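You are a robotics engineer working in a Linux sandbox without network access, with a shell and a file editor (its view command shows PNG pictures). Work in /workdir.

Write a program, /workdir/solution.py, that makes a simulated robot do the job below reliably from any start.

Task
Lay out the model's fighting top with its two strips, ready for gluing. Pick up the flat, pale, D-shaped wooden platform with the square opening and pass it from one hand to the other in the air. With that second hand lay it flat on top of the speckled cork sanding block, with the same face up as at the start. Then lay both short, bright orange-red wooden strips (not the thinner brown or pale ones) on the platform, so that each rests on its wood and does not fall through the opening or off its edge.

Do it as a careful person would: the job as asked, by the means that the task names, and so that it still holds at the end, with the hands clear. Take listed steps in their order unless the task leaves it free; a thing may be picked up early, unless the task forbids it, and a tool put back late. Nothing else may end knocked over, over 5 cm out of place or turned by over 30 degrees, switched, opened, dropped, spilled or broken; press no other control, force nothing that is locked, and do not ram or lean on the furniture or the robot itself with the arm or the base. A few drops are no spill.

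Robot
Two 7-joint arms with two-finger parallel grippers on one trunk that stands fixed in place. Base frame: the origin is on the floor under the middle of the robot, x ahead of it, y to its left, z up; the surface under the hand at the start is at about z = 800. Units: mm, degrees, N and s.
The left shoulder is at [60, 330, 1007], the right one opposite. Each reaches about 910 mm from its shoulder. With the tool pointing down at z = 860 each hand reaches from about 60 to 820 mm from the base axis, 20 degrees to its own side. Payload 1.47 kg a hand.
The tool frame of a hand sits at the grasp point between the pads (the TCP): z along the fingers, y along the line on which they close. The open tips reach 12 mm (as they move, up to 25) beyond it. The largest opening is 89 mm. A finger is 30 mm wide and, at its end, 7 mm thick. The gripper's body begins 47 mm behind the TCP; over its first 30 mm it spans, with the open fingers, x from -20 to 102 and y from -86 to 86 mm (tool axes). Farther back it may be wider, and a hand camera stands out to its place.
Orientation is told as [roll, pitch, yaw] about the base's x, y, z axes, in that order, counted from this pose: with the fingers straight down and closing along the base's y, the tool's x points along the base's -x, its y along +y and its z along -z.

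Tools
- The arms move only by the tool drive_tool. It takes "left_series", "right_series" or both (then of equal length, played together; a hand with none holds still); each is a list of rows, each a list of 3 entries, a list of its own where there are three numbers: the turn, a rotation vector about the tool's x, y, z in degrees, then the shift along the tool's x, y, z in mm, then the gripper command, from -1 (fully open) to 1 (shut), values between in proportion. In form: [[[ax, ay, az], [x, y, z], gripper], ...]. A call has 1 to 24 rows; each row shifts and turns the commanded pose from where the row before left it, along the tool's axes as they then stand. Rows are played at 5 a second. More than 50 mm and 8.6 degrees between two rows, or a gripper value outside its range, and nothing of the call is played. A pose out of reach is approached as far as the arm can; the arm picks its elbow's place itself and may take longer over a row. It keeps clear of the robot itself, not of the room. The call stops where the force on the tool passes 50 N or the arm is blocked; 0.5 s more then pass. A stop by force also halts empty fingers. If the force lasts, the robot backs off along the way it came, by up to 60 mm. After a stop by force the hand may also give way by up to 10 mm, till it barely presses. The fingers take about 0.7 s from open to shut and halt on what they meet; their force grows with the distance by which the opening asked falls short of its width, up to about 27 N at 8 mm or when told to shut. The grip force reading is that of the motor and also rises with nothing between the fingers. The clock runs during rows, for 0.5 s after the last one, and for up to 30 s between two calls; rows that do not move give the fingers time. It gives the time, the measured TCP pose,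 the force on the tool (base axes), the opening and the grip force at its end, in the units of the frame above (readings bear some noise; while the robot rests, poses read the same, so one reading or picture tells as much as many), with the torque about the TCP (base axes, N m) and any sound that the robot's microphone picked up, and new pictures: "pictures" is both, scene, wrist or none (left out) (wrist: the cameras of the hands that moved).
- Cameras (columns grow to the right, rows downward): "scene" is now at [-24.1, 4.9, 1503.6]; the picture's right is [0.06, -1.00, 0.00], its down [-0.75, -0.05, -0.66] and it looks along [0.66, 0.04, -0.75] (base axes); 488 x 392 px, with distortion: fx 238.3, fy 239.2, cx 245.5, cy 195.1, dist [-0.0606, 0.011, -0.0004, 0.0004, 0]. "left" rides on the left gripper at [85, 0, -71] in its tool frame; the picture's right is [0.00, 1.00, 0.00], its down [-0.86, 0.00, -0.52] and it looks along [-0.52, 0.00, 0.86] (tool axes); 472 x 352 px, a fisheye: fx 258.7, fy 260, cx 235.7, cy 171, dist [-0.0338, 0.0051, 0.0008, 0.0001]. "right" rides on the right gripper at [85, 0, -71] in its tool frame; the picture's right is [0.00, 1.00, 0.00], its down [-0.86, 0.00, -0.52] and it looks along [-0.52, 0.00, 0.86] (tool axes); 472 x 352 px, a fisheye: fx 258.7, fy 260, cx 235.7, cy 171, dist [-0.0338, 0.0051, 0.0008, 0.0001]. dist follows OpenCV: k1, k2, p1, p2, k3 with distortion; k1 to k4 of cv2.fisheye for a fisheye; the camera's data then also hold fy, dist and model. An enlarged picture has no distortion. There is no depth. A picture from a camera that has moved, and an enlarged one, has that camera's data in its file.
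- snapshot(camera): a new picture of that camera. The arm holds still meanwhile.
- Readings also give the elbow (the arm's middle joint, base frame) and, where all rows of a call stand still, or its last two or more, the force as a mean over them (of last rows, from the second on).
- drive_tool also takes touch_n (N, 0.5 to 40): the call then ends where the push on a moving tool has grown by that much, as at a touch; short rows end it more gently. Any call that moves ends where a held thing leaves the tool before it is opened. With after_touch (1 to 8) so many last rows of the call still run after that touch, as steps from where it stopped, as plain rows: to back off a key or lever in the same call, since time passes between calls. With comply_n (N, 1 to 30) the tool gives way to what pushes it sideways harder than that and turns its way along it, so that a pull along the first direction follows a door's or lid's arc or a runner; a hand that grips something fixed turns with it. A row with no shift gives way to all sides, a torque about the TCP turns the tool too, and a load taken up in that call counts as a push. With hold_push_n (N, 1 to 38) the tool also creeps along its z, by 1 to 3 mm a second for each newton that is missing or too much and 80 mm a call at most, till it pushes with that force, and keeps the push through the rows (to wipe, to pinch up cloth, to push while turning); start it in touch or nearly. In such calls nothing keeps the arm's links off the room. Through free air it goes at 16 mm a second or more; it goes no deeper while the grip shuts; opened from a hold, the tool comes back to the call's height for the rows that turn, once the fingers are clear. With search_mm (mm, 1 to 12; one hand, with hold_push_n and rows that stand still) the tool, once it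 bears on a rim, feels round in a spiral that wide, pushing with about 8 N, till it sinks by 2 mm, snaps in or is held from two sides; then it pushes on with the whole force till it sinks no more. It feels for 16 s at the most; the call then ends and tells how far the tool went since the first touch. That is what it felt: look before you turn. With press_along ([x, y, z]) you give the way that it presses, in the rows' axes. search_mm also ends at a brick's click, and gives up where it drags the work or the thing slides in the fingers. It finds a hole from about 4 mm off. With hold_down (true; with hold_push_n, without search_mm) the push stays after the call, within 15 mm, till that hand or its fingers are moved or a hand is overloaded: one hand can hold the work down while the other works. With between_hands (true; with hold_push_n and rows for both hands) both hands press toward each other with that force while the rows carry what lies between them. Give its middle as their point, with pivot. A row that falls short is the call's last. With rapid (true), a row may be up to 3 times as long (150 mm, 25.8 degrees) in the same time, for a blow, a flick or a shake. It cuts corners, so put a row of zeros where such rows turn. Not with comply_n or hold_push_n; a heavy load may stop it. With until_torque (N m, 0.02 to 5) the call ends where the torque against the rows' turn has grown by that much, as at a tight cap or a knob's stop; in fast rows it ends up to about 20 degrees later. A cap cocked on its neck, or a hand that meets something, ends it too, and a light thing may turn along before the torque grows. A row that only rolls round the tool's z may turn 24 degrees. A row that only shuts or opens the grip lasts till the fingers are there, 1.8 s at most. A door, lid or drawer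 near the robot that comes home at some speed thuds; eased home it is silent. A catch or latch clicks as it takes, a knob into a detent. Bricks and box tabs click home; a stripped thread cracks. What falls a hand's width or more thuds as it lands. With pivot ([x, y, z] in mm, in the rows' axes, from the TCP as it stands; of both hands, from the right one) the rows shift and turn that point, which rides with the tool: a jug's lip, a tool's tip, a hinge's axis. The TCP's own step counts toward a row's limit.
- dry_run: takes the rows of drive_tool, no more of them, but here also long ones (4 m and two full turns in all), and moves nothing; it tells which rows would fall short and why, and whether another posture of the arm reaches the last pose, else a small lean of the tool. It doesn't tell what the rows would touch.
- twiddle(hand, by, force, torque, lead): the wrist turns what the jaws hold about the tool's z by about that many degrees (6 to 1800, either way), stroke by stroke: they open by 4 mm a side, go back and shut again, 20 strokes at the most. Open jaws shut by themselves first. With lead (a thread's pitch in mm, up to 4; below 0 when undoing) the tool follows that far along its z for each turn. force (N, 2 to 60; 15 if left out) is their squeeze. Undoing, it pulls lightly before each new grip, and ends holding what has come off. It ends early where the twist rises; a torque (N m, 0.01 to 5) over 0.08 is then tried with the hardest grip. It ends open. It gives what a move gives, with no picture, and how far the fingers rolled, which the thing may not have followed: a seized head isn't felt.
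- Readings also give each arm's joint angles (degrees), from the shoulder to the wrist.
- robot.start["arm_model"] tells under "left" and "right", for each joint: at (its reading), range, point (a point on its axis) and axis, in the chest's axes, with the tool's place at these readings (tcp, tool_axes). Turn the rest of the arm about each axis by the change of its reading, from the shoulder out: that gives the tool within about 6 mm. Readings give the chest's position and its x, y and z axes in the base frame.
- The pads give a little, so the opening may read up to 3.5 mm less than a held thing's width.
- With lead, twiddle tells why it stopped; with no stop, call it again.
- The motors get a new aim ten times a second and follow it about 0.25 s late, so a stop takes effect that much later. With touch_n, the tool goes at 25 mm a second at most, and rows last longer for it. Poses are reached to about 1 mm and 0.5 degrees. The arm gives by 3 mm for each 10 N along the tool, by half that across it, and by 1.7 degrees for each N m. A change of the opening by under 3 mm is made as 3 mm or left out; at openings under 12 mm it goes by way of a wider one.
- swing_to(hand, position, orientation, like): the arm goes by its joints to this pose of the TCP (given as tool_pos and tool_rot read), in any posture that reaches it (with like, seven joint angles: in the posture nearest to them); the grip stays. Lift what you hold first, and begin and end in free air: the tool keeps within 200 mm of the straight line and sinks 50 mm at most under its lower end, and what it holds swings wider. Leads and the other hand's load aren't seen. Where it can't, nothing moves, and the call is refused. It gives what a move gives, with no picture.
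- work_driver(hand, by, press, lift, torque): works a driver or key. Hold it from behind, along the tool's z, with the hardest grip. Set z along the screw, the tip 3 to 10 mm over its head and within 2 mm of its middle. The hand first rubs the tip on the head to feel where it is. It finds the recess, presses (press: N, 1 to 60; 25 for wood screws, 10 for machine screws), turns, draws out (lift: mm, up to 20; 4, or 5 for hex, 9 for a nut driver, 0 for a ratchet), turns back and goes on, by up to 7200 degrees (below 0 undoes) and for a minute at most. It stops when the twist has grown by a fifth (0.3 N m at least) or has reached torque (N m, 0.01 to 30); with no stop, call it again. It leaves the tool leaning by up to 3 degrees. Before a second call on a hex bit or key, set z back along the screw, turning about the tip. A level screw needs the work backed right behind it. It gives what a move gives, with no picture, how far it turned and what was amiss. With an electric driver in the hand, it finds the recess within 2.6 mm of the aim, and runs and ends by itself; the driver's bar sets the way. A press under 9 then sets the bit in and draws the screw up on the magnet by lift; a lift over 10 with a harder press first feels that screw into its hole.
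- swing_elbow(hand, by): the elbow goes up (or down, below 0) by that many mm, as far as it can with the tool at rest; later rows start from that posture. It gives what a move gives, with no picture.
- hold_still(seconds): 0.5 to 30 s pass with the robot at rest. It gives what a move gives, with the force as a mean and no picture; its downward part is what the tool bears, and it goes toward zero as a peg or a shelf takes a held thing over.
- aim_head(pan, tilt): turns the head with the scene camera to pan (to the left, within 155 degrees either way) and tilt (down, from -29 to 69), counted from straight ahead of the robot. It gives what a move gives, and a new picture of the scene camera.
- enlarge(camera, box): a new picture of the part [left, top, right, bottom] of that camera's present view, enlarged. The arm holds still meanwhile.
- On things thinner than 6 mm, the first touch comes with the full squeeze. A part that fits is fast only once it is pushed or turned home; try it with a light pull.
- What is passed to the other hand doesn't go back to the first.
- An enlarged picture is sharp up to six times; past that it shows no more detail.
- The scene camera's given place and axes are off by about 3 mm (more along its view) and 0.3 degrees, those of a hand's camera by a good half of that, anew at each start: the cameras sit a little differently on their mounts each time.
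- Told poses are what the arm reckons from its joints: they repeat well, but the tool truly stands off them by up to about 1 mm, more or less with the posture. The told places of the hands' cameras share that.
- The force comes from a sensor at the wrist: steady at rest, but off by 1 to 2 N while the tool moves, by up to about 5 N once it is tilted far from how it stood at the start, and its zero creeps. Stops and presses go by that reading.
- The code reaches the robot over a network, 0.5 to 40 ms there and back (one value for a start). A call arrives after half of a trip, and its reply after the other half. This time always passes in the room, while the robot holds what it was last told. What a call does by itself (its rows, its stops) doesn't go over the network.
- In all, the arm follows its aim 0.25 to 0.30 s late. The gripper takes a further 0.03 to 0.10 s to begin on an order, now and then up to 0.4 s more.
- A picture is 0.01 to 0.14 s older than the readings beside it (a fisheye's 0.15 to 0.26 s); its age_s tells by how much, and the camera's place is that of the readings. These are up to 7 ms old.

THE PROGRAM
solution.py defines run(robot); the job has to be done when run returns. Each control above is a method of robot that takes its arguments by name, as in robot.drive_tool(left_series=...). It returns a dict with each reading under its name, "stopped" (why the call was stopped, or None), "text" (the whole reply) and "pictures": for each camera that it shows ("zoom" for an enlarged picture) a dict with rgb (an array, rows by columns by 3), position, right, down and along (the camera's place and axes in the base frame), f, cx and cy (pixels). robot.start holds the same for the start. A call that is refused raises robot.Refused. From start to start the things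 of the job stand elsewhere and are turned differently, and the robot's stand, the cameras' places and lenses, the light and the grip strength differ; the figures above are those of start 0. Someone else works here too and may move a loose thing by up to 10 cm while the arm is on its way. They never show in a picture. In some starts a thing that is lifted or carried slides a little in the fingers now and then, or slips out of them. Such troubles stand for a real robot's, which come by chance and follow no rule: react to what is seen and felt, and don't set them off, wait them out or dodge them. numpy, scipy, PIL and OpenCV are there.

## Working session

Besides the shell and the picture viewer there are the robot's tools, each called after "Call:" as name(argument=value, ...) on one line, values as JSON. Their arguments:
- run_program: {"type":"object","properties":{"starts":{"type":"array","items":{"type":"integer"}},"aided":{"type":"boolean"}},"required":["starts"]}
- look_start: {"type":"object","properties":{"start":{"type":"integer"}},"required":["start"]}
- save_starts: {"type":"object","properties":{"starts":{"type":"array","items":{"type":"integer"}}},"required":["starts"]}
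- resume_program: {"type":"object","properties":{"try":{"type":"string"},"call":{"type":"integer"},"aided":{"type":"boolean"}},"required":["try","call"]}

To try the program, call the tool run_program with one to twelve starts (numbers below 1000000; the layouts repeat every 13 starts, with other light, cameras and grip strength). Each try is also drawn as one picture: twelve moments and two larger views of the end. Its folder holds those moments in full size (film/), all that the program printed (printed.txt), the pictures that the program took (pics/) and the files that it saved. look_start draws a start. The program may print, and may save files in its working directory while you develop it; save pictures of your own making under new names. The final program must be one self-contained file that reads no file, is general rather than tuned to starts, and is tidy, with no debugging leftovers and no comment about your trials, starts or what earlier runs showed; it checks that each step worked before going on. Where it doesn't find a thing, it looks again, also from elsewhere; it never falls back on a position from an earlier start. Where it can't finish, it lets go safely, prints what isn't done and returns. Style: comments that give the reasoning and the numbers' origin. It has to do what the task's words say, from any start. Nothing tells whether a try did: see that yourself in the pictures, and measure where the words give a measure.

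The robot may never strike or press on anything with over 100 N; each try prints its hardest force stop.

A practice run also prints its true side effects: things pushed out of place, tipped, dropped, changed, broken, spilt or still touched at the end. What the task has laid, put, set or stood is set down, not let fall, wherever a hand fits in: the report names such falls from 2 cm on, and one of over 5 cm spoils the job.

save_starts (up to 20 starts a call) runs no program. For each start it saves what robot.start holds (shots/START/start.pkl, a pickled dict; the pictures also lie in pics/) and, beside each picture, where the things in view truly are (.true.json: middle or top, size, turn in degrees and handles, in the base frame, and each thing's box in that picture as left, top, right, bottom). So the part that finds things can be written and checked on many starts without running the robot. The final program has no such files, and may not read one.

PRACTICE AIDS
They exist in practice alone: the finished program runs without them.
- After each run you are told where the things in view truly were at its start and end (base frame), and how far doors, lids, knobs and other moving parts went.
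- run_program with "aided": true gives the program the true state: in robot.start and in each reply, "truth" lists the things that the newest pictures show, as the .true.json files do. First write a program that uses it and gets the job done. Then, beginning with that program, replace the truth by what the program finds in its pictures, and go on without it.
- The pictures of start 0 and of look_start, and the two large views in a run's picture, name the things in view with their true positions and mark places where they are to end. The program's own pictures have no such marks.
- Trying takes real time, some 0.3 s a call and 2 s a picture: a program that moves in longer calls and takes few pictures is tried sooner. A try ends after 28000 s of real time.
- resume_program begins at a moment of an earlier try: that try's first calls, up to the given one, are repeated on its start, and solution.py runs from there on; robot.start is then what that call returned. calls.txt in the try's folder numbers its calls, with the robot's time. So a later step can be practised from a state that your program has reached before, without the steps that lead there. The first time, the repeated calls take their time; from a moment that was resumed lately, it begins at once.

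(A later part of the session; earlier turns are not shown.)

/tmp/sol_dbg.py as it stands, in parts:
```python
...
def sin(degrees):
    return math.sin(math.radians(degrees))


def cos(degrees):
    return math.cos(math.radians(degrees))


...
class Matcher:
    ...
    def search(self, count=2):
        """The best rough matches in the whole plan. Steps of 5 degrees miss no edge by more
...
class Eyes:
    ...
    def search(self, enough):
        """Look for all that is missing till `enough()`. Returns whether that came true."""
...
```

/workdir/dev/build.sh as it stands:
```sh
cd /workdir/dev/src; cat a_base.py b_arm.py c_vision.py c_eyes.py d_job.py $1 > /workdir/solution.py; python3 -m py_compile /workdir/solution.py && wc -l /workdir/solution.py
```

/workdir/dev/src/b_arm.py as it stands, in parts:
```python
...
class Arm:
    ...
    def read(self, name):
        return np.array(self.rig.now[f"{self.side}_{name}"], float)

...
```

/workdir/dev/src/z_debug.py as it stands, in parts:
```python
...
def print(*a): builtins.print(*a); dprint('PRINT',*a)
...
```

View /workdir/runs/036_start75/film.png

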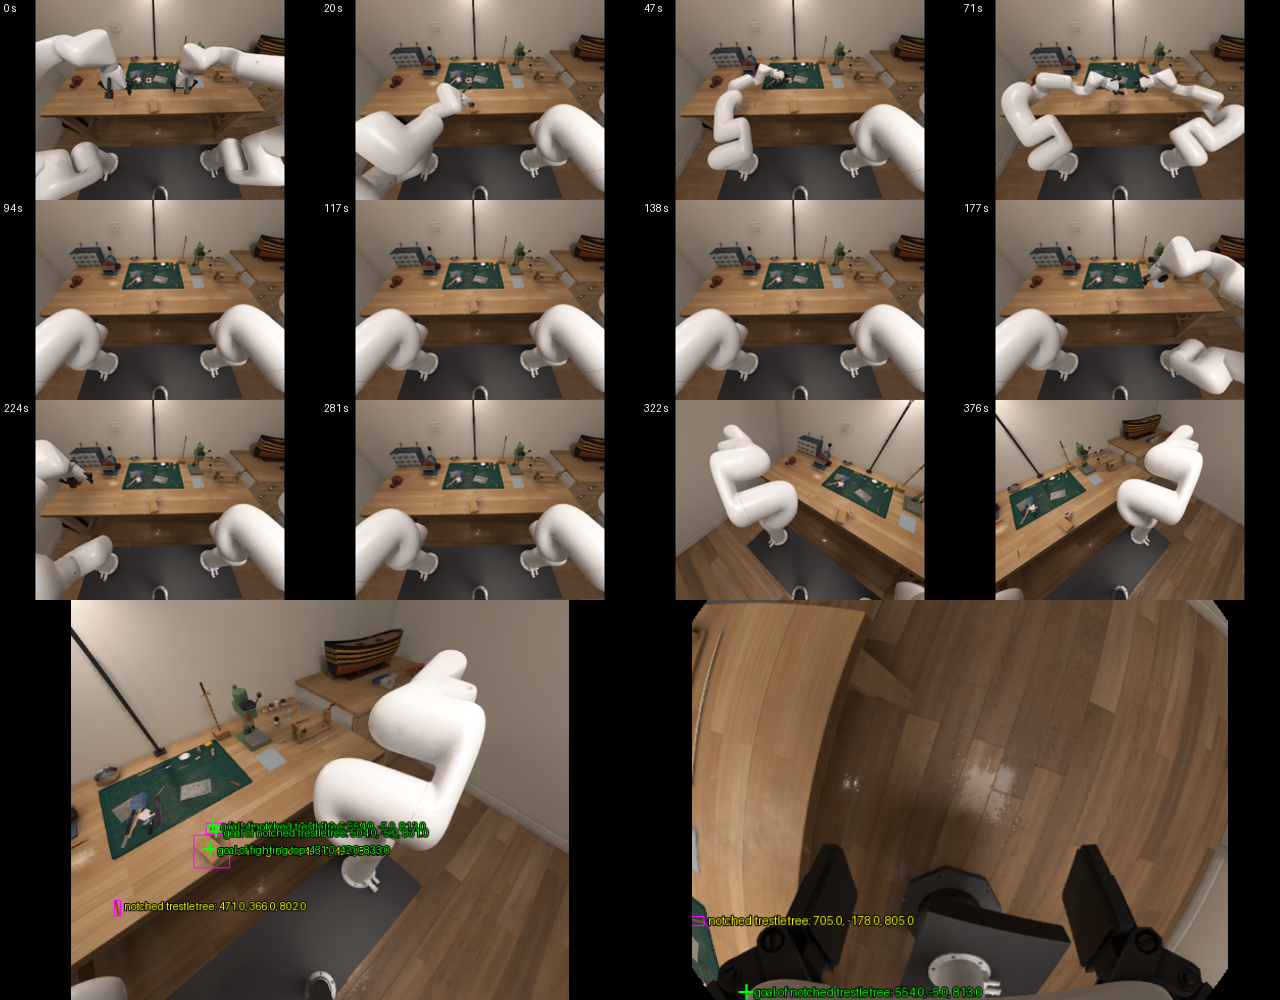

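```bash
cd /workdir; sed -n '1,92p;128,175p' runs/036_start80/debug.txt | cut -c1-200; ls runs/036_start80/pics | head -80
```

```text
>> pass_platform
>> size_up_block
1 t4 SWING left p [ 180.4  711.2 1090.1] q [-61 -31  -8 131  -6  59   4] ez 1283 None
2 t8 SWING right p [ 212.3 -699.8 1089.5] q [-79 -31   9 132   7  59  -5] ez 1283 None
>> search 
3 snapshot {'camera': 'scene'}
>> search_tile scene  [649.4  27.2 800. ]
4 enlarge {'camera': 'scene', 'box': [197, 185, 296, 260]}
   SIGHT scene platform 230 [832.3 103.2 804.5] 275.8 s0.69 err [ 1.3  6.2 -2. ] 1.8 tilt 0
5 enlarge {'camera': 'scene', 'box': [213, 173, 253, 206]}
   SIGHT scene platform 80 [830.7 102.2 804.5] 273.6 s0.69 err [-0.3  5.2 -2. ] -0.4 tilt 0
   SIGHT scene platform 80 [844.1  25.8 804.5] 70.1 s0.39 err [ 13.1 -71.2  -2. ] 156.1 tilt 0
   SIGHT scene platform 80 [797.4  99.8 833. ] 273.8 s0.63 err [-33.6   2.8  26.5] -0.2 tilt 0
   SIGHT scene platform 80 [810.4  23.6 833. ] 70.3 s0.37 err [-20.6 -73.4  26.5] 156.3 tilt 0
   SIGHT scene block 230 [548.2 -94.8 830. ] 169.9 s0.76 err [-21.8   8.2   0. ] -0.1 tilt 0
   SIGHT scene block 230 [568.3 -98.5 830. ] 170.1 s0.81 err [-1.7  4.5  0. ] 0.1 tilt 0
6 enlarge {'camera': 'scene', 'box': [249, 212, 300, 252]}
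   SIGHT scene block 105 [547.6 -94.2 830. ] 169.5 s0.80 err [-22.4   8.8   0. ] -0.5 tilt 0
   SIGHT scene block 105 [568.4 -98.  830. ] 169.9 s0.86 err [-1.6  5.   0. ] -0.1 tilt 0
   SIGHT scene strip 230 [ 743.5 -191.8  804.5] 174.4 s1.00 err [-1.5  5.2 -2. ] 0.4 tilt 0
   SIGHT scene strip 230 [488.3  50.7 804.5] 64.3 s1.00 err [-2.7  4.7  1. ] -0.7 tilt 0
7 enlarge {'camera': 'scene', 'box': [271, 187, 312, 219]}
   SIGHT scene strip 65 [ 742.9 -191.9  804.5] 174.6 s1.00 err [-2.1  5.1 -2. ] 0.6 tilt 0
8 enlarge {'camera': 'scene', 'box': [218, 228, 259, 261]}
   SIGHT scene strip 65 [488.4  50.3 804.5] 64.2 s1.00 err [-2.6  4.3  1. ] -0.8 tilt 0
>> approach 
10 t21 r 24 p [552.  -88.7 972.9] r [   0.   20. -154.] q [-75 -10  99 120  17  39 -11] ez 1292 w 88.8 F [ 0.1  0.  -0.3] 
11 t23 r 6 p [ 498.2 -119.   930. ] r [   0.   30. -154.] q [-31 -15  60 143  38  17 -28] ez 1295 w 88.8 F [-0.3 -0.5 -0.2] 
12 t24 r 4 p [ 498.3 -117.9  930.5] r [   0.   30. -154.] q [-31 -15  60 143  38  17 -28] ez 1295 w 88.8 F [-0.1 -0.2 -0.1] 
<< approach ('right', None)
>> measure right ('block', array([547.6, -94.2, 830. ]), np.float64(169.5))
13 snapshot {'camera': 'right'}
14 enlarge {'camera': 'right', 'box': [113, 27, 357, 271]}
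   SIGHT right block 105 [ 568.9 -104.7  830. ] 170.4 s0.91 err [-1.1 -1.7  0. ] 0.4 tilt 0
   SIGHT right block 105 [ 568.9 -104.7  830. ] 170.4 s0.91 err [-1.1 -1.7  0. ] 0.4 tilt 0
>> fetch_platform ('block', array([ 568.9, -104.7,  830. ]), np.float64(170.4))
15 t27 r 5 p [ 443.9 -143.3  989.7] r [   0.   30. -154.] q [-18 -36  42 148  44  36 -32] ez 1263 w 88.8 F [ 0.  -0.1 -0.2] 
16 t28 SWING right p [ 210.7 -700.8 1090.3] q [-79 -31   9 131   6  59  -5] ez 1283 None
   laying_cost right 0.3
   laying_cost left 0.4
>> reach_for ('platform', array([830.7, 102.2, 804.5]), np.float64(273.6)) 
>> approach 
20 t34 l 24 p [588.9 174.9 972.1] r [  0.  20. 164.] q [-19   3  35 120  -2  37   2] ez 1297 w 88.8 F [0.2 0.3 0.1] 
21 t36 l 8 p [683.1 145.2 895. ] r [  -0.   45. -177.] q [ 17  23  -2 111 -79  12  92] ez 1255 w 88.8 F [ 0.1 -0.2  0.1] 
22 t44 l 7 p [825.7 102.5 882.8] r [   0.   45. -176.] q [ 12  50   7  72 -55  22  64] ez 1153 w 88.8 F [ 0.  -0.1  0.2] 
<< approach ('left', ('carry', 90, 45))
>> measure left ('platform', array([830.7, 102.2, 804.5]), np.float64(273.6))
23 snapshot {'camera': 'left'}
24 enlarge {'camera': 'left', 'box': [132, 134, 340, 341]}
   SIGHT left platform 80 [827.4  96.1 804.5] 273.8 s0.84 err [-3.6 -0.9 -2. ] -0.2 tilt 0
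   SIGHT left platform 80 [854.6 159.7 804.5] 259.0 s0.33 err [23.6 62.7 -2. ] -15.0 tilt 0
25 t47 l 5 p [823.   95.6 857.9] r [  -0.   45. -176.] q [ 13  53   6  71 -59  22  69] ez 1141 w 66.0 F [0.1 0.  0.1] 
   TRUE before lower [('figh', array([831.,  97., 805.]), -86.0)]
>> lower Stance(point=array([822.6,  95.8, 826.1]), yaw=np.float64(363.7636636195226), lean=45)
26 t49 l 8 p [822.   95.7 831.7] r [   0.   45. -176.] q [ 14  55   4  71 -61  19  72] ez 1129 w 66.0 F [0.3 0.2 0.4] 
27 t50 l 10 p [822.3  95.6 828.9] r [  -0.   45. -177.] q [ 14  55   4  70 -61  19  72] ez 1128 w 66.0 F [-0.1  0.3  1.1] TOUCH
28 t52 l 2 p [822.3  95.6 829. ] r [  -0.   45. -177.] q [ 14  55   4  70 -61  19  72] ez 1128 w 66.0 F [-0.2  0.1  0.9] 
29 t53 l 8 p [822.2  95.1 828.8] r [   0.   45. -176.] q [ 14  55   4  70 -61  19  72] ez 1127 w 66.0 F [0.  0.4 1.1] TOUCH
30 t54 l 2 p [822.4  95.  828.8] r [   0.   45. -176.] q [ 14  55   4  70 -61  19  72] ez 1127 w 66.0 F [-0.3  0.2  0.6] 
<< lower 2.7016132695968054
   TRUE after lower [('figh', array([831.,  97., 805.]), -86.0)]
31 t55 l 3 p [823.2  96.2 829. ] r [  -0.   45. -176.] q [ 14  55   4  70 -61  19  72] ez 1128 w 66.0 F [0.  0.2 0.1] 
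>> take left ('carry', 90, 45) ('platform', array([827.4,  96.1, 804.5]), np.float64(273.8))
32 t56 l 1 p [823.2  96.1 830. ] r [   0.   45. -176.] q [ 14  55   4  70 -61  19  72] ez 1128 w 56.4 F [-0.2  0.4  1.6] 
33 t57 l 5 p [822.6  96.5 884.6] r [   0.   45. -176.] q [ 12  50   8  72 -57  23  65] ez 1154 w 56.4 F [0.1 0.4 0.1] 
>> put_aside left 
>> approach 
35 t60 l 8 p [615.1 110.1 894.7] r [  -0.   45. -171.] q [ 26  15  -2 120 -80  22 104] ez 1275 w 56.4 F [-0.4  0.1  0. ] 
36 t62 l 4 p [615.1 109.8 881. ] r [  -0.   45. -172.] q [ 27  17  -3 120 -83  21 107] ez 1271 w 56.4 F [-0.1  0.1  0.4] 
<< approach ('left', (array([619.6, 110.9, 803. ]), -81.3975547916685))
>> set_down left [619.6 110.9 803. ] -81.3975547916685
37 t63 l 4 p [614.7 110.  851.7] r [   0.   45. -171.] q [ 27  20  -3 119 -88  21 114] ez 1262 w 56.4 F [-0.1  0.   0.2] 
   TRUE before lower [('figh', array([622., 112., 826.]), -80.0)]
>> lower Stance(point=array([614.8, 110.2, 826. ]), yaw=8.602445208331503, lean=45)
38 t65 l 6 p [614.8 109.7 834.6] r [   0.   45. -172.] q [ 27  23  -4 118 -94  21 119] ez 1256 w 56.4 F [-0.1 -0.1  0.2] 
39 t67 l 15 p [614.9 109.9 826.8] r [   0.   45. -172.] q [ 27  24  -4 118 -95  21 121] ez 1253 w 56.4 F [0.1 0.1 0.7] TOUCH
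40 t68 l 2 p [615.  109.9 826.8] r [   0.   45. -172.] q [ 27  24  -4 118 -95  21 121] ez 1253 w 56.4 F [0.  0.1 0.5] 
<< lower 0.7766855663380738
   TRUE after lower [('figh', array([622., 112., 802.]), -81.0)]
41 t69 l 3 p [614.7 109.7 827.8] r [   0.   45. -172.] q [ 27  24  -4 118 -95  21 121] ez 1253 w 56.4 F [-0.1 -0.1  0. ] 
42 t70 l 1 p [614.7 109.7 827.8] r [   0.   45. -172.] q [ 27  24  -4 118 -95  21 121] ez 1253 w 66.8 F [ 0.  -0.1  0.3] 
43 t72 l 5 p [615.  110.  882.6] r [   0.   45. -172.] q [ 26  16  -3 120 -83  21 107] ez 1272 w 66.8 F [ 0.2 -0.1  0.2] 
44 t73 l 1 p [614.9 109.9 882.6] r [   0.   45. -172.] q [ 26  16  -3 120 -83  21 107] ez 1272 w 88.8 F [-0.1 -0.1  0.4] 
>> pass_platform
>> size_up_block
>> fetch_platform ('block', array([ 568.9, -104.7,  830. ]), np.float64(170.4))
45 t74 l 6 p [559.  132.5 989.5] r [   0.   45. -172.] q [ 25  -5   0 132 -62  26  84] ez 1303 w 88.8 F [0.1 0.  0.2] 
46 t77 SWING left p [ 180.6  711.1 1089.8] q [-62 -31  -8 132  -5  59   4] ez 1284 None
   laying_cost right 0.3
   laying_cost left 0.4
>> reach_for ('platform', array([619.6, 110.9, 803. ]), -81.4) 
>> approach 
70 t118 r 5 p [627.1  84.  877.1] r [ -1.  58. -82.] q [-137  -50  148   78   88   76 -118] ez 1158 w 88.8 F [-0.5 -0.3  0.5] 
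<< approach ('right', ('pass', 180, 58))
>> measure right ('platform', array([622.3, 114.9, 803. ]), np.float64(-81.0))
71 snapshot {'camera': 'right'}
72 enlarge {'camera': 'right', 'box': [135, 135, 341, 335]}
   SIGHT right platform 80 [623.3 106.5 803. ] 276.3 s0.83 err [-0.7 -0.5 -0.5] 0.3 tilt 0
   SIGHT right platform 80 [627.7  66.9 803. ] 96.6 s0.34 err [  3.7 -40.1  -0.5] -179.4 tilt 0
73 t121 r 5 p [626.1  76.8 852.3] r [  0.  58. -83.] q [-138  -50  150   82   90   73 -121] ez 1158 w 84.0 F [-0.2 -0.3  0.2] 
   TRUE before lower [('figh', array([624., 107., 802.]), -84.0)]
>> lower Stance(point=array([626.6,  76.1, 820.3]), yaw=np.float64(96.26937157478919), lean=58)
74 t123 r 8 p [626.9  76.3 826.4] r [ -0.  58. -84.] q [-136  -54  147   81   93   74 -123] ez 1143 w 84.0 F [-0.5 -0.6  0.5] 
75 t126 r 11 p [626.8  76.1 819.8] r [  0.  58. -84.] q [-136  -54  147   81   94   74 -124] ez 1140 w 84.0 F [-0.5 -0.1  0.9] TOUCH
76 t127 r 2 p [626.8  76.2 819.8] r [  0.  58. -84.] q [-136  -54  147   81   94   74 -124] ez 1140 w 84.0 F [-0.4 -0.1  0.5] 
<< lower -0.4985669208813306
   TRUE after lower [('figh', array([624., 107., 802.]), -84.0)]
77 t128 r 3 p [627.2  76.4 820.9] r [ -0.  58. -84.] q [-137  -55  147   80   94   75 -123] ez 1138 w 84.0 F [-0.5 -0.6  0.6] 
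>> take right ('pass', 180, 58) ('platform', array([623.3, 106.5, 803. ]), np.float64(-83.7))
78 t130 r 1 p [627.4  76.4 821.4] r [ -0.  58. -84.] q [-137  -55  147   80   94   75 -123] ez 1138 w 74.0 F [-0.7 -0.5  2.8] 
79 t131 r 5 p [626.6  76.5 875.9] r [ -0.  58. -84.] q [-135  -49  144   82   91   77 -119] ez 1162 w 74.0 F [-0.4 -0.4  0.2] 
>> approach 
81 t133 r 6 p [589.5 -10.4 894.5] r [  0.  58. -90.] q [-131  -34  139  105   89   74 -126] ez 1226 w 74.0 F [-0.4  0.   0.3] 
82 t134 r 4 p [589.6  -9.1 894.6] r [  0.  58. -90.] q [-131  -34  139  105   90   74 -126] ez 1225 w 74.0 F [-0.4 -0.3  0.3] 
<< approach ('right', (array([589.6,  20.9, 875. ]), -90))
84 t140 l 24 p [563.9 109.7 973.4] r [  0.  20. 156.] q [-17   2  41 120  -3  37   2] ez 1298 w 84.8 F [0.  0.2 0.3] 
85 t143 l 14 p [589.   99.7 922.2] r [-0. 60. 90.] q [-55  56  75 114   9  37 -92] ez 1158 w 84.8 F [0.  0.3 0.3] 
86 t144 l 4 p [590.1  98.2 921.6] r [ 0. 60. 90.] q [-55  56  75 113   9  37 -91] ez 1157 w 84.8 F [0.3 0.1 0.3] 
   HOLD before [-0.   0.  36.1] 58 err [-0.1 -0.3 -1. ] -0.1 tilt 0
>> measure_hold right
87 snapshot {'camera': 'right'}
88 enlarge {'camera': 'right', 'box': [136, 119, 334, 309]}
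   HOLD after [ 0.1 -0.  36.3] 58.3 err [-0.1 -0.  -1. ] -0.1 tilt 0
89 t146 r 3 p [589.7 -10.  893.4] r [  0.  58. -90.] q [-131  -34  139  105   90   74 -126] ez 1224 w 74.0 F [-0.4 -0.1  0.3] 
90 t147 l 4 p [589.9  72.8 907.6] r [ 0. 60. 90.] q [-51  58  73 113   9  33 -92] ez 1149 w 84.8 F [0.  0.1 0.3] 
91 t150 l 11 p [589.3  38.4 886.1] r [ 0. 60. 90.] q [-45  59  71 113   8  28 -91] ez 1139 w 84.8 F [0.  0.3 0.4] 
92 t152 l 1 p [590.2  38.6 886.3] r [ 0. 60. 90.] q [-45  59  71 112   8  28 -91] ez 1139 w 74.0 F [2.6 1.9 0.3] 
93 t152 r 1 p [589.2 -10.1 893.8] r [  0.  58. -90.] q [-131  -34  139  105   90   74 -126] ez 1225 w 88.8 F [-0.3 -0.6  0.1] 
94 t154 r 6 p [589.4 -56.2 922.8] r [  0.  58. -90.] q [-133  -30  136  106   84   78 -126] ez 1241 w 88.8 F [-0.3  0.   0. ] 
>> lay_platform
>> size_up_block
>> approach 
95 t156 r 5 p [535.9 -83.7 989.4] r [  0.  58. -90.] q [-126  -11  130  117   73   73 -121] ez 1287 w 88.8 F [-0.4 -0.5  0.4] 
96 t159 SWING right p [ 211.7 -700.1 1089.6] q [-79 -31   9 132   6  59  -5] ez 1284 None
PRINT INJECT drop in lay_platform row 4/14
98 t162 l 14 p [549.  -99.  895.5] r [  1.  60. 171.] q [ 18  63  62  96  54 -77 -64] ez 1118 w 69.2 F [0.1 0.1 0.5] 
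PRINT Trying again: the platform left the left hand.
>> back_off
99 t164 l 5 p [503.2 -59.2 989.5] r [ -1.  60. 170.] q [ 10  44  68 109  69 -76 -64] ez 1204 w 69.2 F [ 0.3 -0.1  0.5] 
100 t168 SWING left p [ 180.7  711.1 1090.2] q [-62 -31  -7 132  -5  59   5] ez 1283 None
000_left.json
000_left.png
000_right.json
000_right.png
000_scene.json
000_scene.png
004_scene.json
004_scene.png
005_zoom.json
005_zoom.png
006_zoom.json
006_zoom.png
007_zoom.json
007_zoom.png
009_zoom.json
009_zoom.png
010_zoom.json
010_zoom.png
016_right.json
016_right.png
017_zoom.json
017_zoom.png
029_left.json
029_left.png
030_zoom.json
030_zoom.png
066_left.json
066_left.png
067_zoom.json
067_zoom.png
089_right.json
089_right.png
090_zoom.json
090_zoom.png
108_right.json
108_right.png
109_zoom.json
109_zoom.png
125_scene.json
125_scene.png
126_zoom.json
126_zoom.png
127_zoom.json
127_zoom.png
133_left.json
133_left.png
134_zoom.json
134_zoom.png
147_left.json
147_left.png
148_zoom.json
148_zoom.png
153_left.json
153_left.png
154_zoom.json
154_zoom.png
160_left.json
160_left.png
161_zoom.json
161_zoom.png
169_right.json
169_right.png
170_zoom.json
170_zoom.png
182_right.json
182_right.png
183_zoom.json
183_zoom.png
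189_right.json
189_right.png
190_zoom.json
190_zoom.png
195_right.json
195_right.png
196_zoom.json
196_zoom.png
204_right.json
204_right.png
205_zoom.json
205_zoom.png
```

```bash
cd /workdir; cat dev/takes2.py; grep -l "missed the platform" runs/0[2-3]*/printed.txt; echo; grep -l "missed the strip" runs/0[2-3]*/printed.txt
```

```text
import sys,re,glob
for d in sorted(sum([glob.glob(f'runs/{r}_start*/debug.txt') for r in sys.argv[1:]],[])):
    L=open(d).read().split('\n')
    for i,l in enumerate(L):
        m=re.match(r">> take (\w+) \('carry', (\d+), (\d+)\) \('strip'",l)
        if m:
            g=lambda s:re.search(r"p \[(.*?)\] r \[(.*?)\].* w ([\d.]+) F \[(.*?)\]",s)
            a,b=g(L[i-1]),g(L[i+1]); 
            h=next(x for x in L[i::-1] if x.startswith('<< lower'))
            s=next(x for x in L[i::-1] if 'SIGHT' in x)
            if not(a and b): continue
            c=g(L[i+2])
            print(d.split('/')[1],m[1][0],'lean',m[3],'h %.1f'%float(h.split()[-1]),'z',a[1].split()[2],b[1].split()[2],'F',a[4].split()[2],b[4].split()[2],'w',b[3],c[3] if c else '', s[s.find('err'):][:34] if 'err' in s else '')
runs/021_start37/printed.txt
runs/021_start38/printed.txt
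runs/029_start34/printed.txt
runs/029_start42/printed.txt
runs/036_start71/printed.txt
runs/036_start80/printed.txt

runs/020_start23/printed.txt
runs/020_start30/printed.txt
runs/020_start33/printed.txt
runs/022_start57/printed.txt
runs/022_start59/printed.txt
runs/022_start63/printed.txt
runs/029_start37/printed.txt
runs/030_start67/printed.txt
runs/030_start77/printed.txt
runs/030_start90/printed.txt
runs/034_start78/printed.txt
```

```bash
cd /workdir; for r in 021_start37 021_start38 029_start34 029_start42; do echo "== $r"; grep -n "missed the platform" -B18 runs/$r/debug.txt | grep -E "SIGHT|TRUE|take|lower [-0-9]|missed|w [0-9]" | cut -c1-190 | tail -14; done
cat > dev/takes3.py <<'E'
import sys,re,glob,math
import numpy as np
rows=[]
for d in sorted(sum([glob.glob(f'runs/{r}_start*/debug.txt') for r in sys.argv[1:]],[])):
    L=open(d).read().split('\n')
    for i,l in enumerate(L):
        m=re.match(r">> take (\w+) \('pass', (\d+), (\d+)\) \('platform', array\(\[(.*?)\]\), (?:np.float64\()?([-\d.]+)",l)
        if not m: continue
        g=lambda s:re.search(r"p \[(.*?)\] r \[(.*?)\].* w ([\d.]+) F \[(.*?)\]",s)
        b=g(L[i+1]); 
        j=max(k for k in range(i) if L[k].startswith('>> measure'))
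        S=[x for x in L[j:i] if 'SIGHT' in x and 'err' in x]
        if not S or not b: continue
        s=max(S,key=lambda x:float(re.search(r' s([-\d.]+)',x)[1]))
        e=np.array(re.search(r'err \[(.*?)\]',s)[1].split(),float); y=math.radians(float(m[5])+int(m[2]))
        fwd=e[0]*math.cos(y)+e[1]*math.sin(y); side=-e[0]*math.sin(y)+e[1]*math.cos(y)
        H=next((x for x in L[i:i+40] if 'HOLD after' in x),'')
        print(d.split('/')[1],m[1][0],m[2],'fwd %.1f side %.1f'%(fwd,side),'w',b[3],H[13:60])
E
python3 dev/takes3.py 01? 02? 030 031 032 033 034 036 | sort -k3,3n -k5,5n | awk '{print}' | cut -c1-110 | head -150
```

```text
== 021_start37
535-   SIGHT left platform 80 [609.8 198.3 804.5] 276.2 s0.80 err [ 0.8  0.3 -2. ] 0.2 tilt 5
536-   SIGHT left platform 80 [642.5 197.9 804.5] 275.9 s0.26 err [33.5 -0.1 -2. ] -0.1 tilt 5
537-280 t498 l 5 p [608.2 211.8 853.7] r [-0. 58. 96.] q [ -12   30    7  108   64   64 -132] ez 1233 w 84.0 F [1.  1.7 0.2] 
539-281 t500 l 8 p [608.2 212.6 828. ] r [-0. 58. 96.] q [ -12   33    7  108   65   63 -135] ez 1223 w 84.0 F [1.2 1.8 0.2] 
540-282 t501 l 11 p [608.2 212.6 826.3] r [-0. 58. 96.] q [ -12   33    7  108   65   62 -135] ez 1222 w 84.0 F [1.  1.5 0.4] TOUCH
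541-283 t502 l 2 p [608.2 212.6 826.3] r [-0. 58. 96.] q [ -12   33    7  108   65   62 -135] ez 1222 w 84.0 F [1.1 1.5 0.3] 
542-284 t503 l 9 p [608.3 212.8 826.3] r [-0. 58. 96.] q [ -12   33    7  108   65   63 -135] ez 1222 w 84.0 F [0.8 1.8 0.6] TOUCH
543-285 t504 l 2 p [608.4 212.7 826.3] r [-0. 58. 96.] q [ -12   33    7  108   65   63 -135] ez 1222 w 84.0 F [1.  2.1 0.6] 
544-<< lower 4.501433079118669
545-286 t506 l 3 p [609.  211.9 828.1] r [ 1. 58. 97.] q [ -12   33    7  107   65   63 -134] ez 1222 w 84.0 F [1.  1.7 0. ] 
546->> take left ('pass', 0, 58) ('platform', array([609.8, 198.3, 804.5]), np.float64(276.2))
547-287 t506 l 1 p [609.  212.2 829. ] r [ 0. 58. 96.] q [ -12   33    7  107   65   63 -135] ez 1222 w 69.2 F [2.2 1.9 1.8] 
548-288 t507 l 1 p [608.5 212.3 828.1] r [ 0. 58. 96.] q [ -12   33    7  107   65   63 -135] ez 1222 w 84.4 F [1.1 1.7 0.1] 
549:PRINT Trying again: the left hand missed the platform.
== 021_start38
206-   SIGHT left platform 80 [612.6 295.8 804.5] 158.6 s0.81 err [-1.4  1.8  0. ] -0.4 tilt 2
207-   SIGHT left platform 80 [576.7 313.9 804.5] 338.7 s0.35 err [-37.3  19.9   0. ] 179.7 tilt 2
208-103 t181 l 5 p [583.4 307.5 853.5] r [ -0.  58. 159.] q [  -7    9    6  137  138   28 -156] ez 1287 w 84.0 F [-0.6  2.  -0.1] 
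210-104 t183 l 8 p [585.2 306.7 827.8] r [  0.  58. 159.] q [ -11   13    8  136  141   32 -160] ez 1279 w 84.0 F [-0.7  1.7 -0.1] 
211-105 t185 l 11 p [584.  307.4 823.4] r [  0.  58. 159.] q [ -11   14    8  137  141   32 -161] ez 1278 w 84.0 F [-0.9  1.7  0.3] TOUCH
212-106 t186 l 2 p [584.1 307.3 823.4] r [  0.  58. 159.] q [ -11   14    8  137  141   32 -161] ez 1278 w 84.0 F [-0.6  2.1  0. ] 
213-107 t187 l 7 p [584.1 307.1 823.1] r [ -0.  58. 158.] q [ -10   14    8  136  141   31 -161] ez 1278 w 84.0 F [-0.6  1.8  0.6] TOUCH
214-108 t188 l 2 p [584.1 307.1 823.2] r [ -0.  58. 158.] q [ -10   14    8  136  141   32 -161] ez 1278 w 84.0 F [-0.8  1.8  0.4] 
215-<< lower 1.4014330791187604
216-109 t189 l 3 p [584.2 307.1 824.9] r [  0.  58. 159.] q [ -10   14    8  136  142   32 -161] ez 1278 w 84.0 F [-0.5  1.8 -0.2] 
217->> take left ('pass', 180, 58) ('platform', array([612.6, 295.8, 804.5]), np.float64(158.6))
218-110 t191 l 1 p [584.6 307.1 826.2] r [  0.  58. 159.] q [ -10   14    8  137  141   32 -161] ez 1279 w 66.4 F [-0.5  2.2  2.6] stopped in row 1 (left hand): the held thing left the tool;
219-111 t192 l 1 p [584.5 307.  826.1] r [  0.  58. 159.] q [ -10   14    8  137  141   32 -161] ez 1279 w 83.6 F [-0.5  1.7 -0.3] 
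220:PRINT Trying again: the left hand missed the platform.
== 029_start34
96-   SIGHT left platform 80 [779.1 110.5 804.5] 272.3 s0.80 err [-0.9 -0.5 -3. ] 0.3 tilt 2
97-   SIGHT left platform 80 [820.3 118.9 804.5] 350.0 s0.28 err [40.3  7.9 -3. ] 78.0 tilt 2
98-48 t76 l 5 p [779.  110.5 858.2] r [   0.   32. -178.] q [ -9  53  42  77 -68  41  59] ez 1148 w 66.0 F [ 0.1 -0.3  0. ] 
100-49 t78 l 8 p [779.  110.7 831.9] r [  -0.   32. -178.] q [ -9  56  41  77 -71  40  61] ez 1136 w 66.0 F [ 0.2 -0.2  0.1] 
101-50 t79 l 10 p [779.  110.4 831.6] r [  -0.   32. -178.] q [ -8  56  41  77 -71  40  61] ez 1136 w 66.0 F [ 0.4 -0.2  0.9] TOUCH
102-51 t80 l 2 p [779.  110.4 831.6] r [  -0.   32. -178.] q [ -8  56  41  77 -71  40  61] ez 1136 w 66.0 F [ 0.1 -0.2  0.7] 
103-52 t81 l 10 p [779.  110.4 831.9] r [   0.   32. -177.] q [ -8  56  41  77 -71  40  62] ez 1136 w 66.0 F [ 0.1 -0.2  0.8] TOUCH
104-53 t82 l 2 p [779.1 110.4 831.9] r [   0.   32. -177.] q [ -8  56  41  77 -71  40  62] ez 1136 w 66.0 F [0.  0.1 0.5] 
105-<< lower 5.670567776570806
106-54 t84 l 3 p [778.9 110.2 833. ] r [   0.   32. -178.] q [ -9  56  41  77 -71  39  62] ez 1138 w 66.0 F [ 0.1 -0.3  0. ] 
107->> take left ('carry', 90, 32) ('platform', array([779.1, 110.5, 804.5]), np.float64(272.3))
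108-55 t84 l 1 p [779.1 110.4 834. ] r [   0.   32. -178.] q [ -9  56  41  77 -71  39  62] ez 1138 w 52.1 F [0.7 0.1 2.5] 
109-56 t85 l 1 p [779.5 110.9 832.4] r [   0.   32. -178.] q [ -9  56  41  77 -71  39  61] ez 1137 w 66.0 F [ 0.1 -0.2 -0.1] 
110:PRINT Trying again: the left hand missed the platform.
== 029_start42
251-   SIGHT right platform 80 [654.7  97.9 804.5] 261.5 s0.81 err [ 0.7  0.9 -1. ] 0.5 tilt 4
252-   SIGHT right platform 80 [719.9 137.3 804.5] 174.1 s0.34 err [65.9 40.3 -1. ] -86.9 tilt 4
253-132 t200 r 5 p [650.2  67.7 853.3] r [ -0.  58. -99.] q [  12   43   15   89   74   39 -117] ez 1185 w 84.0 F [ 0.4 -0.7 -1.5] 
255-133 t202 r 8 p [649.8  68.1 828.2] r [  1.  58. -98.] q [  12   46   16   89   75   37 -121] ez 1173 w 84.0 F [ 0.4 -0.6 -1.2] 
256-134 t204 r 11 p [650.5  68.2 823.6] r [ -0.  58. -98.] q [  12   47   15   88   74   38 -120] ez 1169 w 84.0 F [ 0.2 -0.8 -0.7] TOUCH
257-135 t205 r 2 p [650.6  68.1 823.6] r [ -0.  58. -98.] q [  12   47   15   88   74   38 -120] ez 1169 w 84.0 F [ 0.  -1.  -0.8] 
258-136 t206 r 7 p [650.3  68.1 823.3] r [  0.  58. -98.] q [  12   47   16   88   75   38 -121] ez 1169 w 84.0 F [ 0.2 -0.8 -0.3] TOUCH
259-137 t207 r 2 p [650.4  68.2 823.4] r [  0.  58. -98.] q [  12   47   16   88   75   38 -121] ez 1169 w 84.0 F [ 0.  -0.9 -0.8] 
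260-<< lower 1.6014330791186921
261-138 t208 r 3 p [649.8  67.2 824.2] r [  0.  58. -98.] q [  12   46   16   89   75   37 -121] ez 1170 w 84.0 F [ 0.2 -0.8 -1.2] 
262->> take right ('pass', 180, 58) ('platform', array([654.7,  97.9, 804.5]), np.float64(261.5))
263-139 t210 r 1 p [649.5  67.5 826.3] r [ -0.  58. -99.] q [  12   46   16   89   75   38 -121] ez 1170 w 68.3 F [ 0.6 -1.2  1.5] 
264-140 t211 r 1 p [649.5  67.3 823.5] r [ -0.  58. -99.] q [  12   46   16   89   75   38 -121] ez 1170 w 83.7 F [ 0.3 -1.1 -1.2] 
265:PRINT Trying again: the right hand missed the platform.
019_start10 l 0 fwd -3.4 side -0.5 w 72.3  [-8.3  0.  22.7] 58.2 err [0.7 3.5 0.5] 0.7 ti
020_start25 l 0 fwd -2.6 side -0.1 w 72.8  [-7.9 -0.  23.5] 57.7 err [-0.4  1.9  0.8] 0.6
019_start4 l 0 fwd -2.1 side -2.1 w 72.7  [-8.2  0.  22.9] 57.8 err [-0.3  1.6  0.2] -0.
020_start26 l 0 fwd -1.8 side -0.4 w 73.3  [-8.5  0.  22.5] 57.9 err [-0.7  1.4  0.3] -0.
020_start22 l 0 fwd -1.7 side 0.7 w 73.2  [-8.5 -0.  22.4] 57.7 err [-0.7  1.5  0.1] -0.
020_start29 l 0 fwd -1.7 side -1.3 w 73.2  [-8.3  0.  22.8] 58.1 err [-0.1  1.9  0.5] -0.
021_start41 l 0 fwd -1.7 side 1.7 w 73.2  [-8.1 -0.  23.1] 57.9 err [0.5 2.1 0.3] 0.2 ti
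021_start40 l 0 fwd -1.4 side 2.3 w 72.7  [-8.2 -0.  23. ] 58.1 err [-0.2  1.5 -0.3] -0.
019_start20 l 0 fwd -1.3 side -1.9 w 73.2  [-8.   0.  23.2] 58.2 err [-0.2  1.3  0.4] -0.
021_start34 l 0 fwd -1.3 side -0.7 w 73.5 
021_start37 l 0 fwd -1.2 side 1.1 w 69.2 
021_start37 l 0 fwd -1.1 side 0.9 w 69.2 
021_start37 l 0 fwd -1.1 side 1.2 w 69.2 
018_start8 l 0 fwd -0.9 side -0.3 w 73.2  [-8.8  0.  22.1] 57.9 err [-0.1  1.7  0.5] 0.0
020_start24 l 0 fwd -0.9 side -0.3 w 73.6  [-9.1  0.  21.5] 58.0 err [ 0.2  1.1 -0.1] 0.0
020_start32 l 0 fwd -0.8 side -1.0 w 73.3  [-8.4  0.  22.7] 57.7 err [-0.1  0.5  0.4] -0.
021_start37 l 0 fwd -0.7 side 1.4 w 68.8 
021_start34 l 0 fwd -0.5 side -0.6 w 73.5  [-8.8  0.  22. ] 57.9 err [-0.5  0.6 -0.2] -0.
021_start39 l 0 fwd -0.5 side -0.1 w 73.3  [-8.2  0.  22.9] 58.1 err [ 0.2  1.5 -0.1] 0.1
020_start30 l 0 fwd -0.4 side 0.2 w 73.6  [-8.5 -0.  22.4] 58.3 err [-0.6 -0.1 -0.2] -1.
021_start37 l 0 fwd -0.4 side 0.7 w 68.8 
021_start37 l 0 fwd -0.4 side 0.7 w 73.6 
019_start1 l 0 fwd -0.3 side 0.3 w 73.6  [-8.9  0.  21.8] 58.2 err [-0.   0.1 -0.4] -0.
019_start19 l 0 fwd -0.3 side -1.6 w 73.6  [-8.8  0.  22. ] 58.1 err [0.4 0.5 0.5] -0.1 t
021_start37 l 0 fwd -0.3 side 1.5 w 68.8 
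019_start9 l 0 fwd -0.2 side -2.1 w 73.3  [-7.9  0.  23.4] 57.9 err [ 0.2 -0.2  0.8] -0.
020_start28 l 0 fwd -0.2 side 1.0 w 73.6  [-8.5 -0.  22.4] 57.9 err [-0.5 -0.2  0.6] 0.8
021_start37 l 0 fwd -0.2 side 0.8 w 69.2 
020_start27 l 0 fwd 0.1 side 0.9 w 73.6  [-8.6 -0.  22.3] 58.2 err [-0.3  0.2 -0.3] -0.
021_start36 l 0 fwd 0.1 side -1.9 w 73.2  [-8.2  0.  22.9] 57.6 err [-0.1 -0.   0.8] -0.
021_start37 l 0 fwd 0.1 side 1.3 w 69.2 
017_start3 l 0 fwd 0.6 side 0.6 w 73.7  [-8.4 -0.  22.6] 57.6 err [ 0.2 -1.1 -0.1] 0.1
018_start11 l 0 fwd 0.6 side 1.1 w 73.6  [-8.5 -0.  22.4] 58.0 err [0.4 0.  0.6] 0.1 ti
021_start35 l 0 fwd 0.6 side -3.2 w 73.5  [-8.8  0.  22. ] 58.2 err [-0.8 -0.3 -0.2] 0.0
018_start3 l 0 fwd 0.9 side 0.4 w 73.7  [-8.8 -0.  22. ] 57.8 err [ 0.1 -0.9 -0.1] -0.
017_start0 l 0 fwd 1.1 side 0.4 w 73.6  [-8.6  0.  22.2] 57.9 err [ 0.3 -0.2  0.2] -0.
018_start6 l 0 fwd 1.1 side 0.9 w 74.0  [-9.1 -0.  21.6] 58.1 err [-0.3 -0.8  1. ] 0.1
019_start0 l 0 fwd 1.4 side 1.1 w 73.6  [-9.   0.  21.6] 58.1 err [0.3 0.2 0.2] -0.1 t
020_start33 l 0 fwd 1.5 side 1.4 w 74.0  [-8.7 -0.  22.2] 58.3 err [ 1.1 -1.3  0.7] -0.
019_start16 l 0 fwd 1.7 side -0.6 w 74.1  [-9.  -0.  21.6] 58.0 err [-0.4 -1.3 -0.5] 0.1
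017_start5 l 0 fwd 1.8 side -1.4 w 74.0  [-8.7  0.  22.2] 57.9 err [ 0.  -1.7  0.7] 0.2
018_start5 l 0 fwd 1.8 side -1.3 w 74.0  [-8.8  0.  22. ] 57.8 err [ 0.2 -1.9  0.4] 0.7
020_start23 l 0 fwd 1.8 side -0.8 w 74.0  [-8.8  0.  22. ] 57.8 err [ 0.5 -1.3  0.5] 0.3
019_start5 l 0 fwd 2.3 side -1.1 w 74.0  [-8.6  0.  22.3] 58.1 err [-0.  -1.6  0.6] 1.0
020_start31 l 0 fwd 2.4 side -2.1 w 74.1  [-8.9  0.  21.8] 58.1 err [-0.3 -1.6 -0.3] 0.4
019_start2 l 0 fwd 2.5 side -0.6 w 74.1  [-8.4  0.  22.6] 58.1 err [-0.7 -2.5  0.3] 0.3
018_start7 l 0 fwd 3.1 side -1.1 w 74.0  [-8.7  0.  22.1] 58.1 err [ 0.2 -2.8  0. ] 0.0
019_start21 l 0 fwd 3.2 side -0.5 w 74.1  [-8.9 -0.  21.9] 58.2 err [-1.2 -2.9  0.1] -0.
021_start38 l 180 fwd -2.5 side 0.4 w 72.8  [ 0.7  0.  37.2] 58.2 err [0.  2.7 0.9] -0.9 t
021_start38 l 180 fwd -2.4 side -0.2 w 74.0 
021_start38 l 180 fwd -2.0 side 1.2 w 66.4 
020_start25 r 180 fwd -1.0 side 1.2 w 74.1 
019_start12 l 180 fwd -0.6 side -1.2 w 74.1  [ 0.6  0.  37. ] 58.2 err [-0.9 -1.   0.9] -1.Traceback (most recent call last):
  File "/workdir/dev/takes3.py", line 11, in <module>
    j=max(k for k in range(i) if L[k].startswith('>> measure'))
ValueError: max() iterable argument is empty
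```

```bash
cd /workdir; sed -i 's/j=max(k for k in range(i) if L\[k\].startswith(.>> measure.))/j=max([k for k in range(i) if L[k].startswith(">> measure")]+[0])/' dev/takes3.py; python3 dev/takes3.py 023 024 025 026 027 028 029 030 031 032 033 034 036 | sort -k3,3n -k5,5n | cut -c1-110; grep -n "no room" runs/*/printed.txt
```

```text
036_start80 l 0 fwd -2.8 side 0.7 w 69.2 
029_start44 l 0 fwd -2.6 side -0.3 w 72.9 
029_start44 l 0 fwd -2.3 side -0.2 w 72.9  [-8.5  0.  22.5] 57.8 err [0.1 2.1 0. ] 0.1 ti
028_start4 l 0 fwd -1.8 side -1.8 w 72.7  [-9.   0.  21.6] 58.4 err [-0.7  2.1  1.2] -0.
029_start40 l 0 fwd -1.6 side 2.0 w 72.7  [-7.5 -0.  24. ] 57.9 err [-0.7  1.9 -0.4] 1.0
034_start78 l 0 fwd -1.6 side -1.1 w 72.8  [-7.4  0.  24.3] 58.2 err [-0.7 -0.1  0.5] -0.
034_start87 l 0 fwd -1.4 side 1.2 w 72.9  [-7.9 -0.  23.4] 58.0 err [-0.3  1.9  0.5] 0.8
030_start66 l 0 fwd -1.3 side 1.8 w 73.3  [-8.  -0.  23.2] 58.4 err [-0.7  1.  -0.3] 0.2
034_start79 l 0 fwd -1.3 side -0.7 w 73.3  [-8.8  0.  22. ] 57.8 err [-0.6  2.2  0.5] -0.
029_start39 l 0 fwd -1.1 side -0.4 w 73.3 
036_start39 l 0 fwd -1.1 side -0.2 w 73.3  [-8.2  0.  22.9] 57.8 err [ 0.3  1.5 -0.7] -0.
029_start34 l 0 fwd -1.0 side -0.7 w 73.2 
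029_start37 l 0 fwd -0.8 side 0.7 w 73.6 
029_start37 l 0 fwd -0.5 side 1.0 w 73.1  [-8.3 -0.  22.8] 57.8 err [ 0.1  0.3 -0.1] -0.
030_start65 l 0 fwd -0.5 side -0.2 w 73.5 
029_start34 l 0 fwd -0.4 side -0.8 w 73.5  [-8.5  0.  22.5] 57.9 err [-0.7 -0.3 -1. ] 0.0
030_start74 l 0 fwd -0.3 side 1.6 w 73.5  [-8.1 -0.  23.2] 58.0 err [0.5 1.  0.8] -0.1 t
036_start71 l 0 fwd -0.3 side -2.1 w 72.7  [-7.7 -0.  23.8] 58.0 err [-1.5 -0.6 -1.5] -0.
036_start69 l 0 fwd 0.0 side 0.0 w 73.7  [-8.8 -0.  21.9] 58.1 err [ 0.1  0.2 -0.4] -0.
031_start67 l 0 fwd 0.1 side -0.8 w 73.6  [-8.7  0.  22.2] 58.1 err [-0.2 -0.3  0. ] -0.
029_start36 l 0 fwd 0.2 side -1.8 w 73.6  [-8.7  0.  22.1] 57.8 err [0.2 0.4 0.2] 0.1 ti
030_start67 l 0 fwd 0.2 side -0.3 w 73.6  [-8.3  0.  22.8] 57.9 err [ 0.1 -0.3  0.3] 0.2
030_start61 l 0 fwd 0.5 side -0.6 w 73.6  [-8.2  0.  23. ] 58.0 err [ 0.3 -0.9 -0.1] -0.
028_start61 l 0 fwd 0.6 side -0.5 w 73.6  [-8.3  0.  22.8] 58.0 err [-0.1 -0.5  0.3] -0.
028_start3 l 0 fwd 0.7 side 0.6 w 74.1  [-8.9 -0.  21.9] 57.7 err [ 0.4 -0.6 -0.1] -0.
028_start6 l 0 fwd 0.8 side 0.6 w 73.6  [-8.5 -0.  22.5] 58.0 err [-0.  -1.2  0.2] -0.
036_start76 l 0 fwd 0.8 side 0.0 w 73.6  [-8.5 -0.  22.5] 58.2 err [ 0.2 -0.8  0.6] -0.
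029_start43 l 0 fwd 0.9 side -0.1 w 74.1  [-8.5 -0.  22.4] 58.0 err [-0.1 -1.3 -0.3] 0.1
029_start45 l 0 fwd 0.9 side -0.2 w 73.9  [-8.6 -0.  22.3] 58.2 err [ 0.1 -1.2  0.3] 0.3
036_start73 l 0 fwd 0.9 side -1.0 w 73.6  [-8.7  0.  22.2] 58.1 err [ 0.1 -1.  -0.3] 0.1
036_start73 l 0 fwd 1.0 side -1.6 w 73.9 
028_start0 l 0 fwd 1.3 side 1.0 w 74.1  [-8.9  0.  21.9] 57.8 err [ 0.6 -0.  -0.1] 0.2
036_start72 l 0 fwd 1.3 side -0.1 w 73.6  [-8.2 -0.  23. ] 57.6 err [-1.  -0.8 -0.9] -0.
029_start46 l 0 fwd 1.4 side 0.2 w 74.1  [-8.8 -0.  22. ] 58.2 err [ 0.4 -1.3  0.6] 0.0
036_start72 l 0 fwd 1.4 side -0.2 w 73.6 
029_start42 l 0 fwd 1.7 side 0.2 w 74.0  [-8.6 -0.  22.3] 58.4 err [-0.5 -1.8 -0.6] 0.1
036_start70 l 0 fwd 1.7 side -1.6 w 74.1 
029_start42 l 0 fwd 1.8 side 0.3 w 69.1 
029_start42 l 0 fwd 2.0 side -0.4 w 74.0 
029_start42 l 0 fwd 2.2 side 0.0 w 69.1 
036_start68 l 0 fwd 2.7 side -0.1 w 74.1 
036_start68 l 0 fwd 3.0 side -0.0 w 74.1  [-8.9 -0.  21.8] 57.7 err [-0.1 -2.7 -1.8] -0.
036_start75 l 0 fwd 3.2 side -1.0 w 74.1  [-8.6 -0.  22.3] 57.9 err [-1.5 -3.1  0.3] -0.
034_start90 l 180 fwd -1.2 side -0.8 w 74.1  [ 0.1  0.  36.3] 58.3 err [-0.6  0.6 -0.2] 0.0
034_start64 l 180 fwd -1.1 side -1.8 w 74.1  [ 1.   0.  37.7] 58.3 err [-0.6  0.3  0.3] -1.
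028_start64 l 180 fwd -0.7 side -1.5 w 74.1  [ 0.7  0.  37.1] 57.9 err [-0.3  1.   0.6] -0.
030_start64 l 180 fwd -0.6 side -1.5 w 74.1 
030_start90 l 180 fwd -0.6 side -0.8 w 74.1 
036_start80 r 180 fwd -0.4 side 0.8 w 74.0  [ 0.1 -0.  36.3] 58.3 err [-0.1 -0.  -1. ] -0.
030_start77 l 180 fwd 0.3 side -0.9 w 73.9 
036_start70 r 180 fwd 0.6 side -0.1 w 74.1  [ 0.2  0.  36.5] 57.9 err [-0.2 -0.1  1. ] -0.
029_start42 r 180 fwd 0.8 side -0.5 w 69.1 
029_start42 r 180 fwd 1.0 side -0.6 w 68.3 
034_start77 l 180 fwd 1.2 side -0.9 w 73.9  [ 0.4  0.  36.6] 57.8 err [ 0.1 -1.2  0.2] 0.1
```

```bash
cd /workdir; sh dev/build.sh; grep -n -i -E "dprint|debug|truth|open\(|pickle|trial|start [0-9]|runs?\b" solution.py; python3 -m pyflakes solution.py 2>&1 | head; awk 'length>110' solution.py | wc -l; tail -14 solution.py; md5sum solution.py
```

```text
1347 /workdir/solution.py
28:# Measured sizes along a thing's own axes u, v and up. The platform's u runs from its round
276:        for coarser in (1, 1.5, 2, 3, 4, 6):  # A dry run takes only 24 rows, but long ones.
279:                reply = self.rig.call("dry_run", **{f"{self.side}_series": self.rows(poses)})
933:    # The bands beside the opening run from v = 15.6 to the rim at 34.4; this is their middle,
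1219:        least half its width inside the band, and it runs about along it."""
1339:def run(robot):
python3.13: No module named pyflakes
3
                return
            except Trouble as trouble:
                print(f"While clearing the hands: {trouble}.")


def run(robot):
    job = Job(robot)
    try:
        job.do()
        print("Done: the platform lies on the block with both strips on it.")
    except Unfinished as reason:
        print(f"Not done: {job.due}; {reason}.")
    finally:
        job.leave()
2876424d0a39921f33c515243e7673cc  solution.py
```

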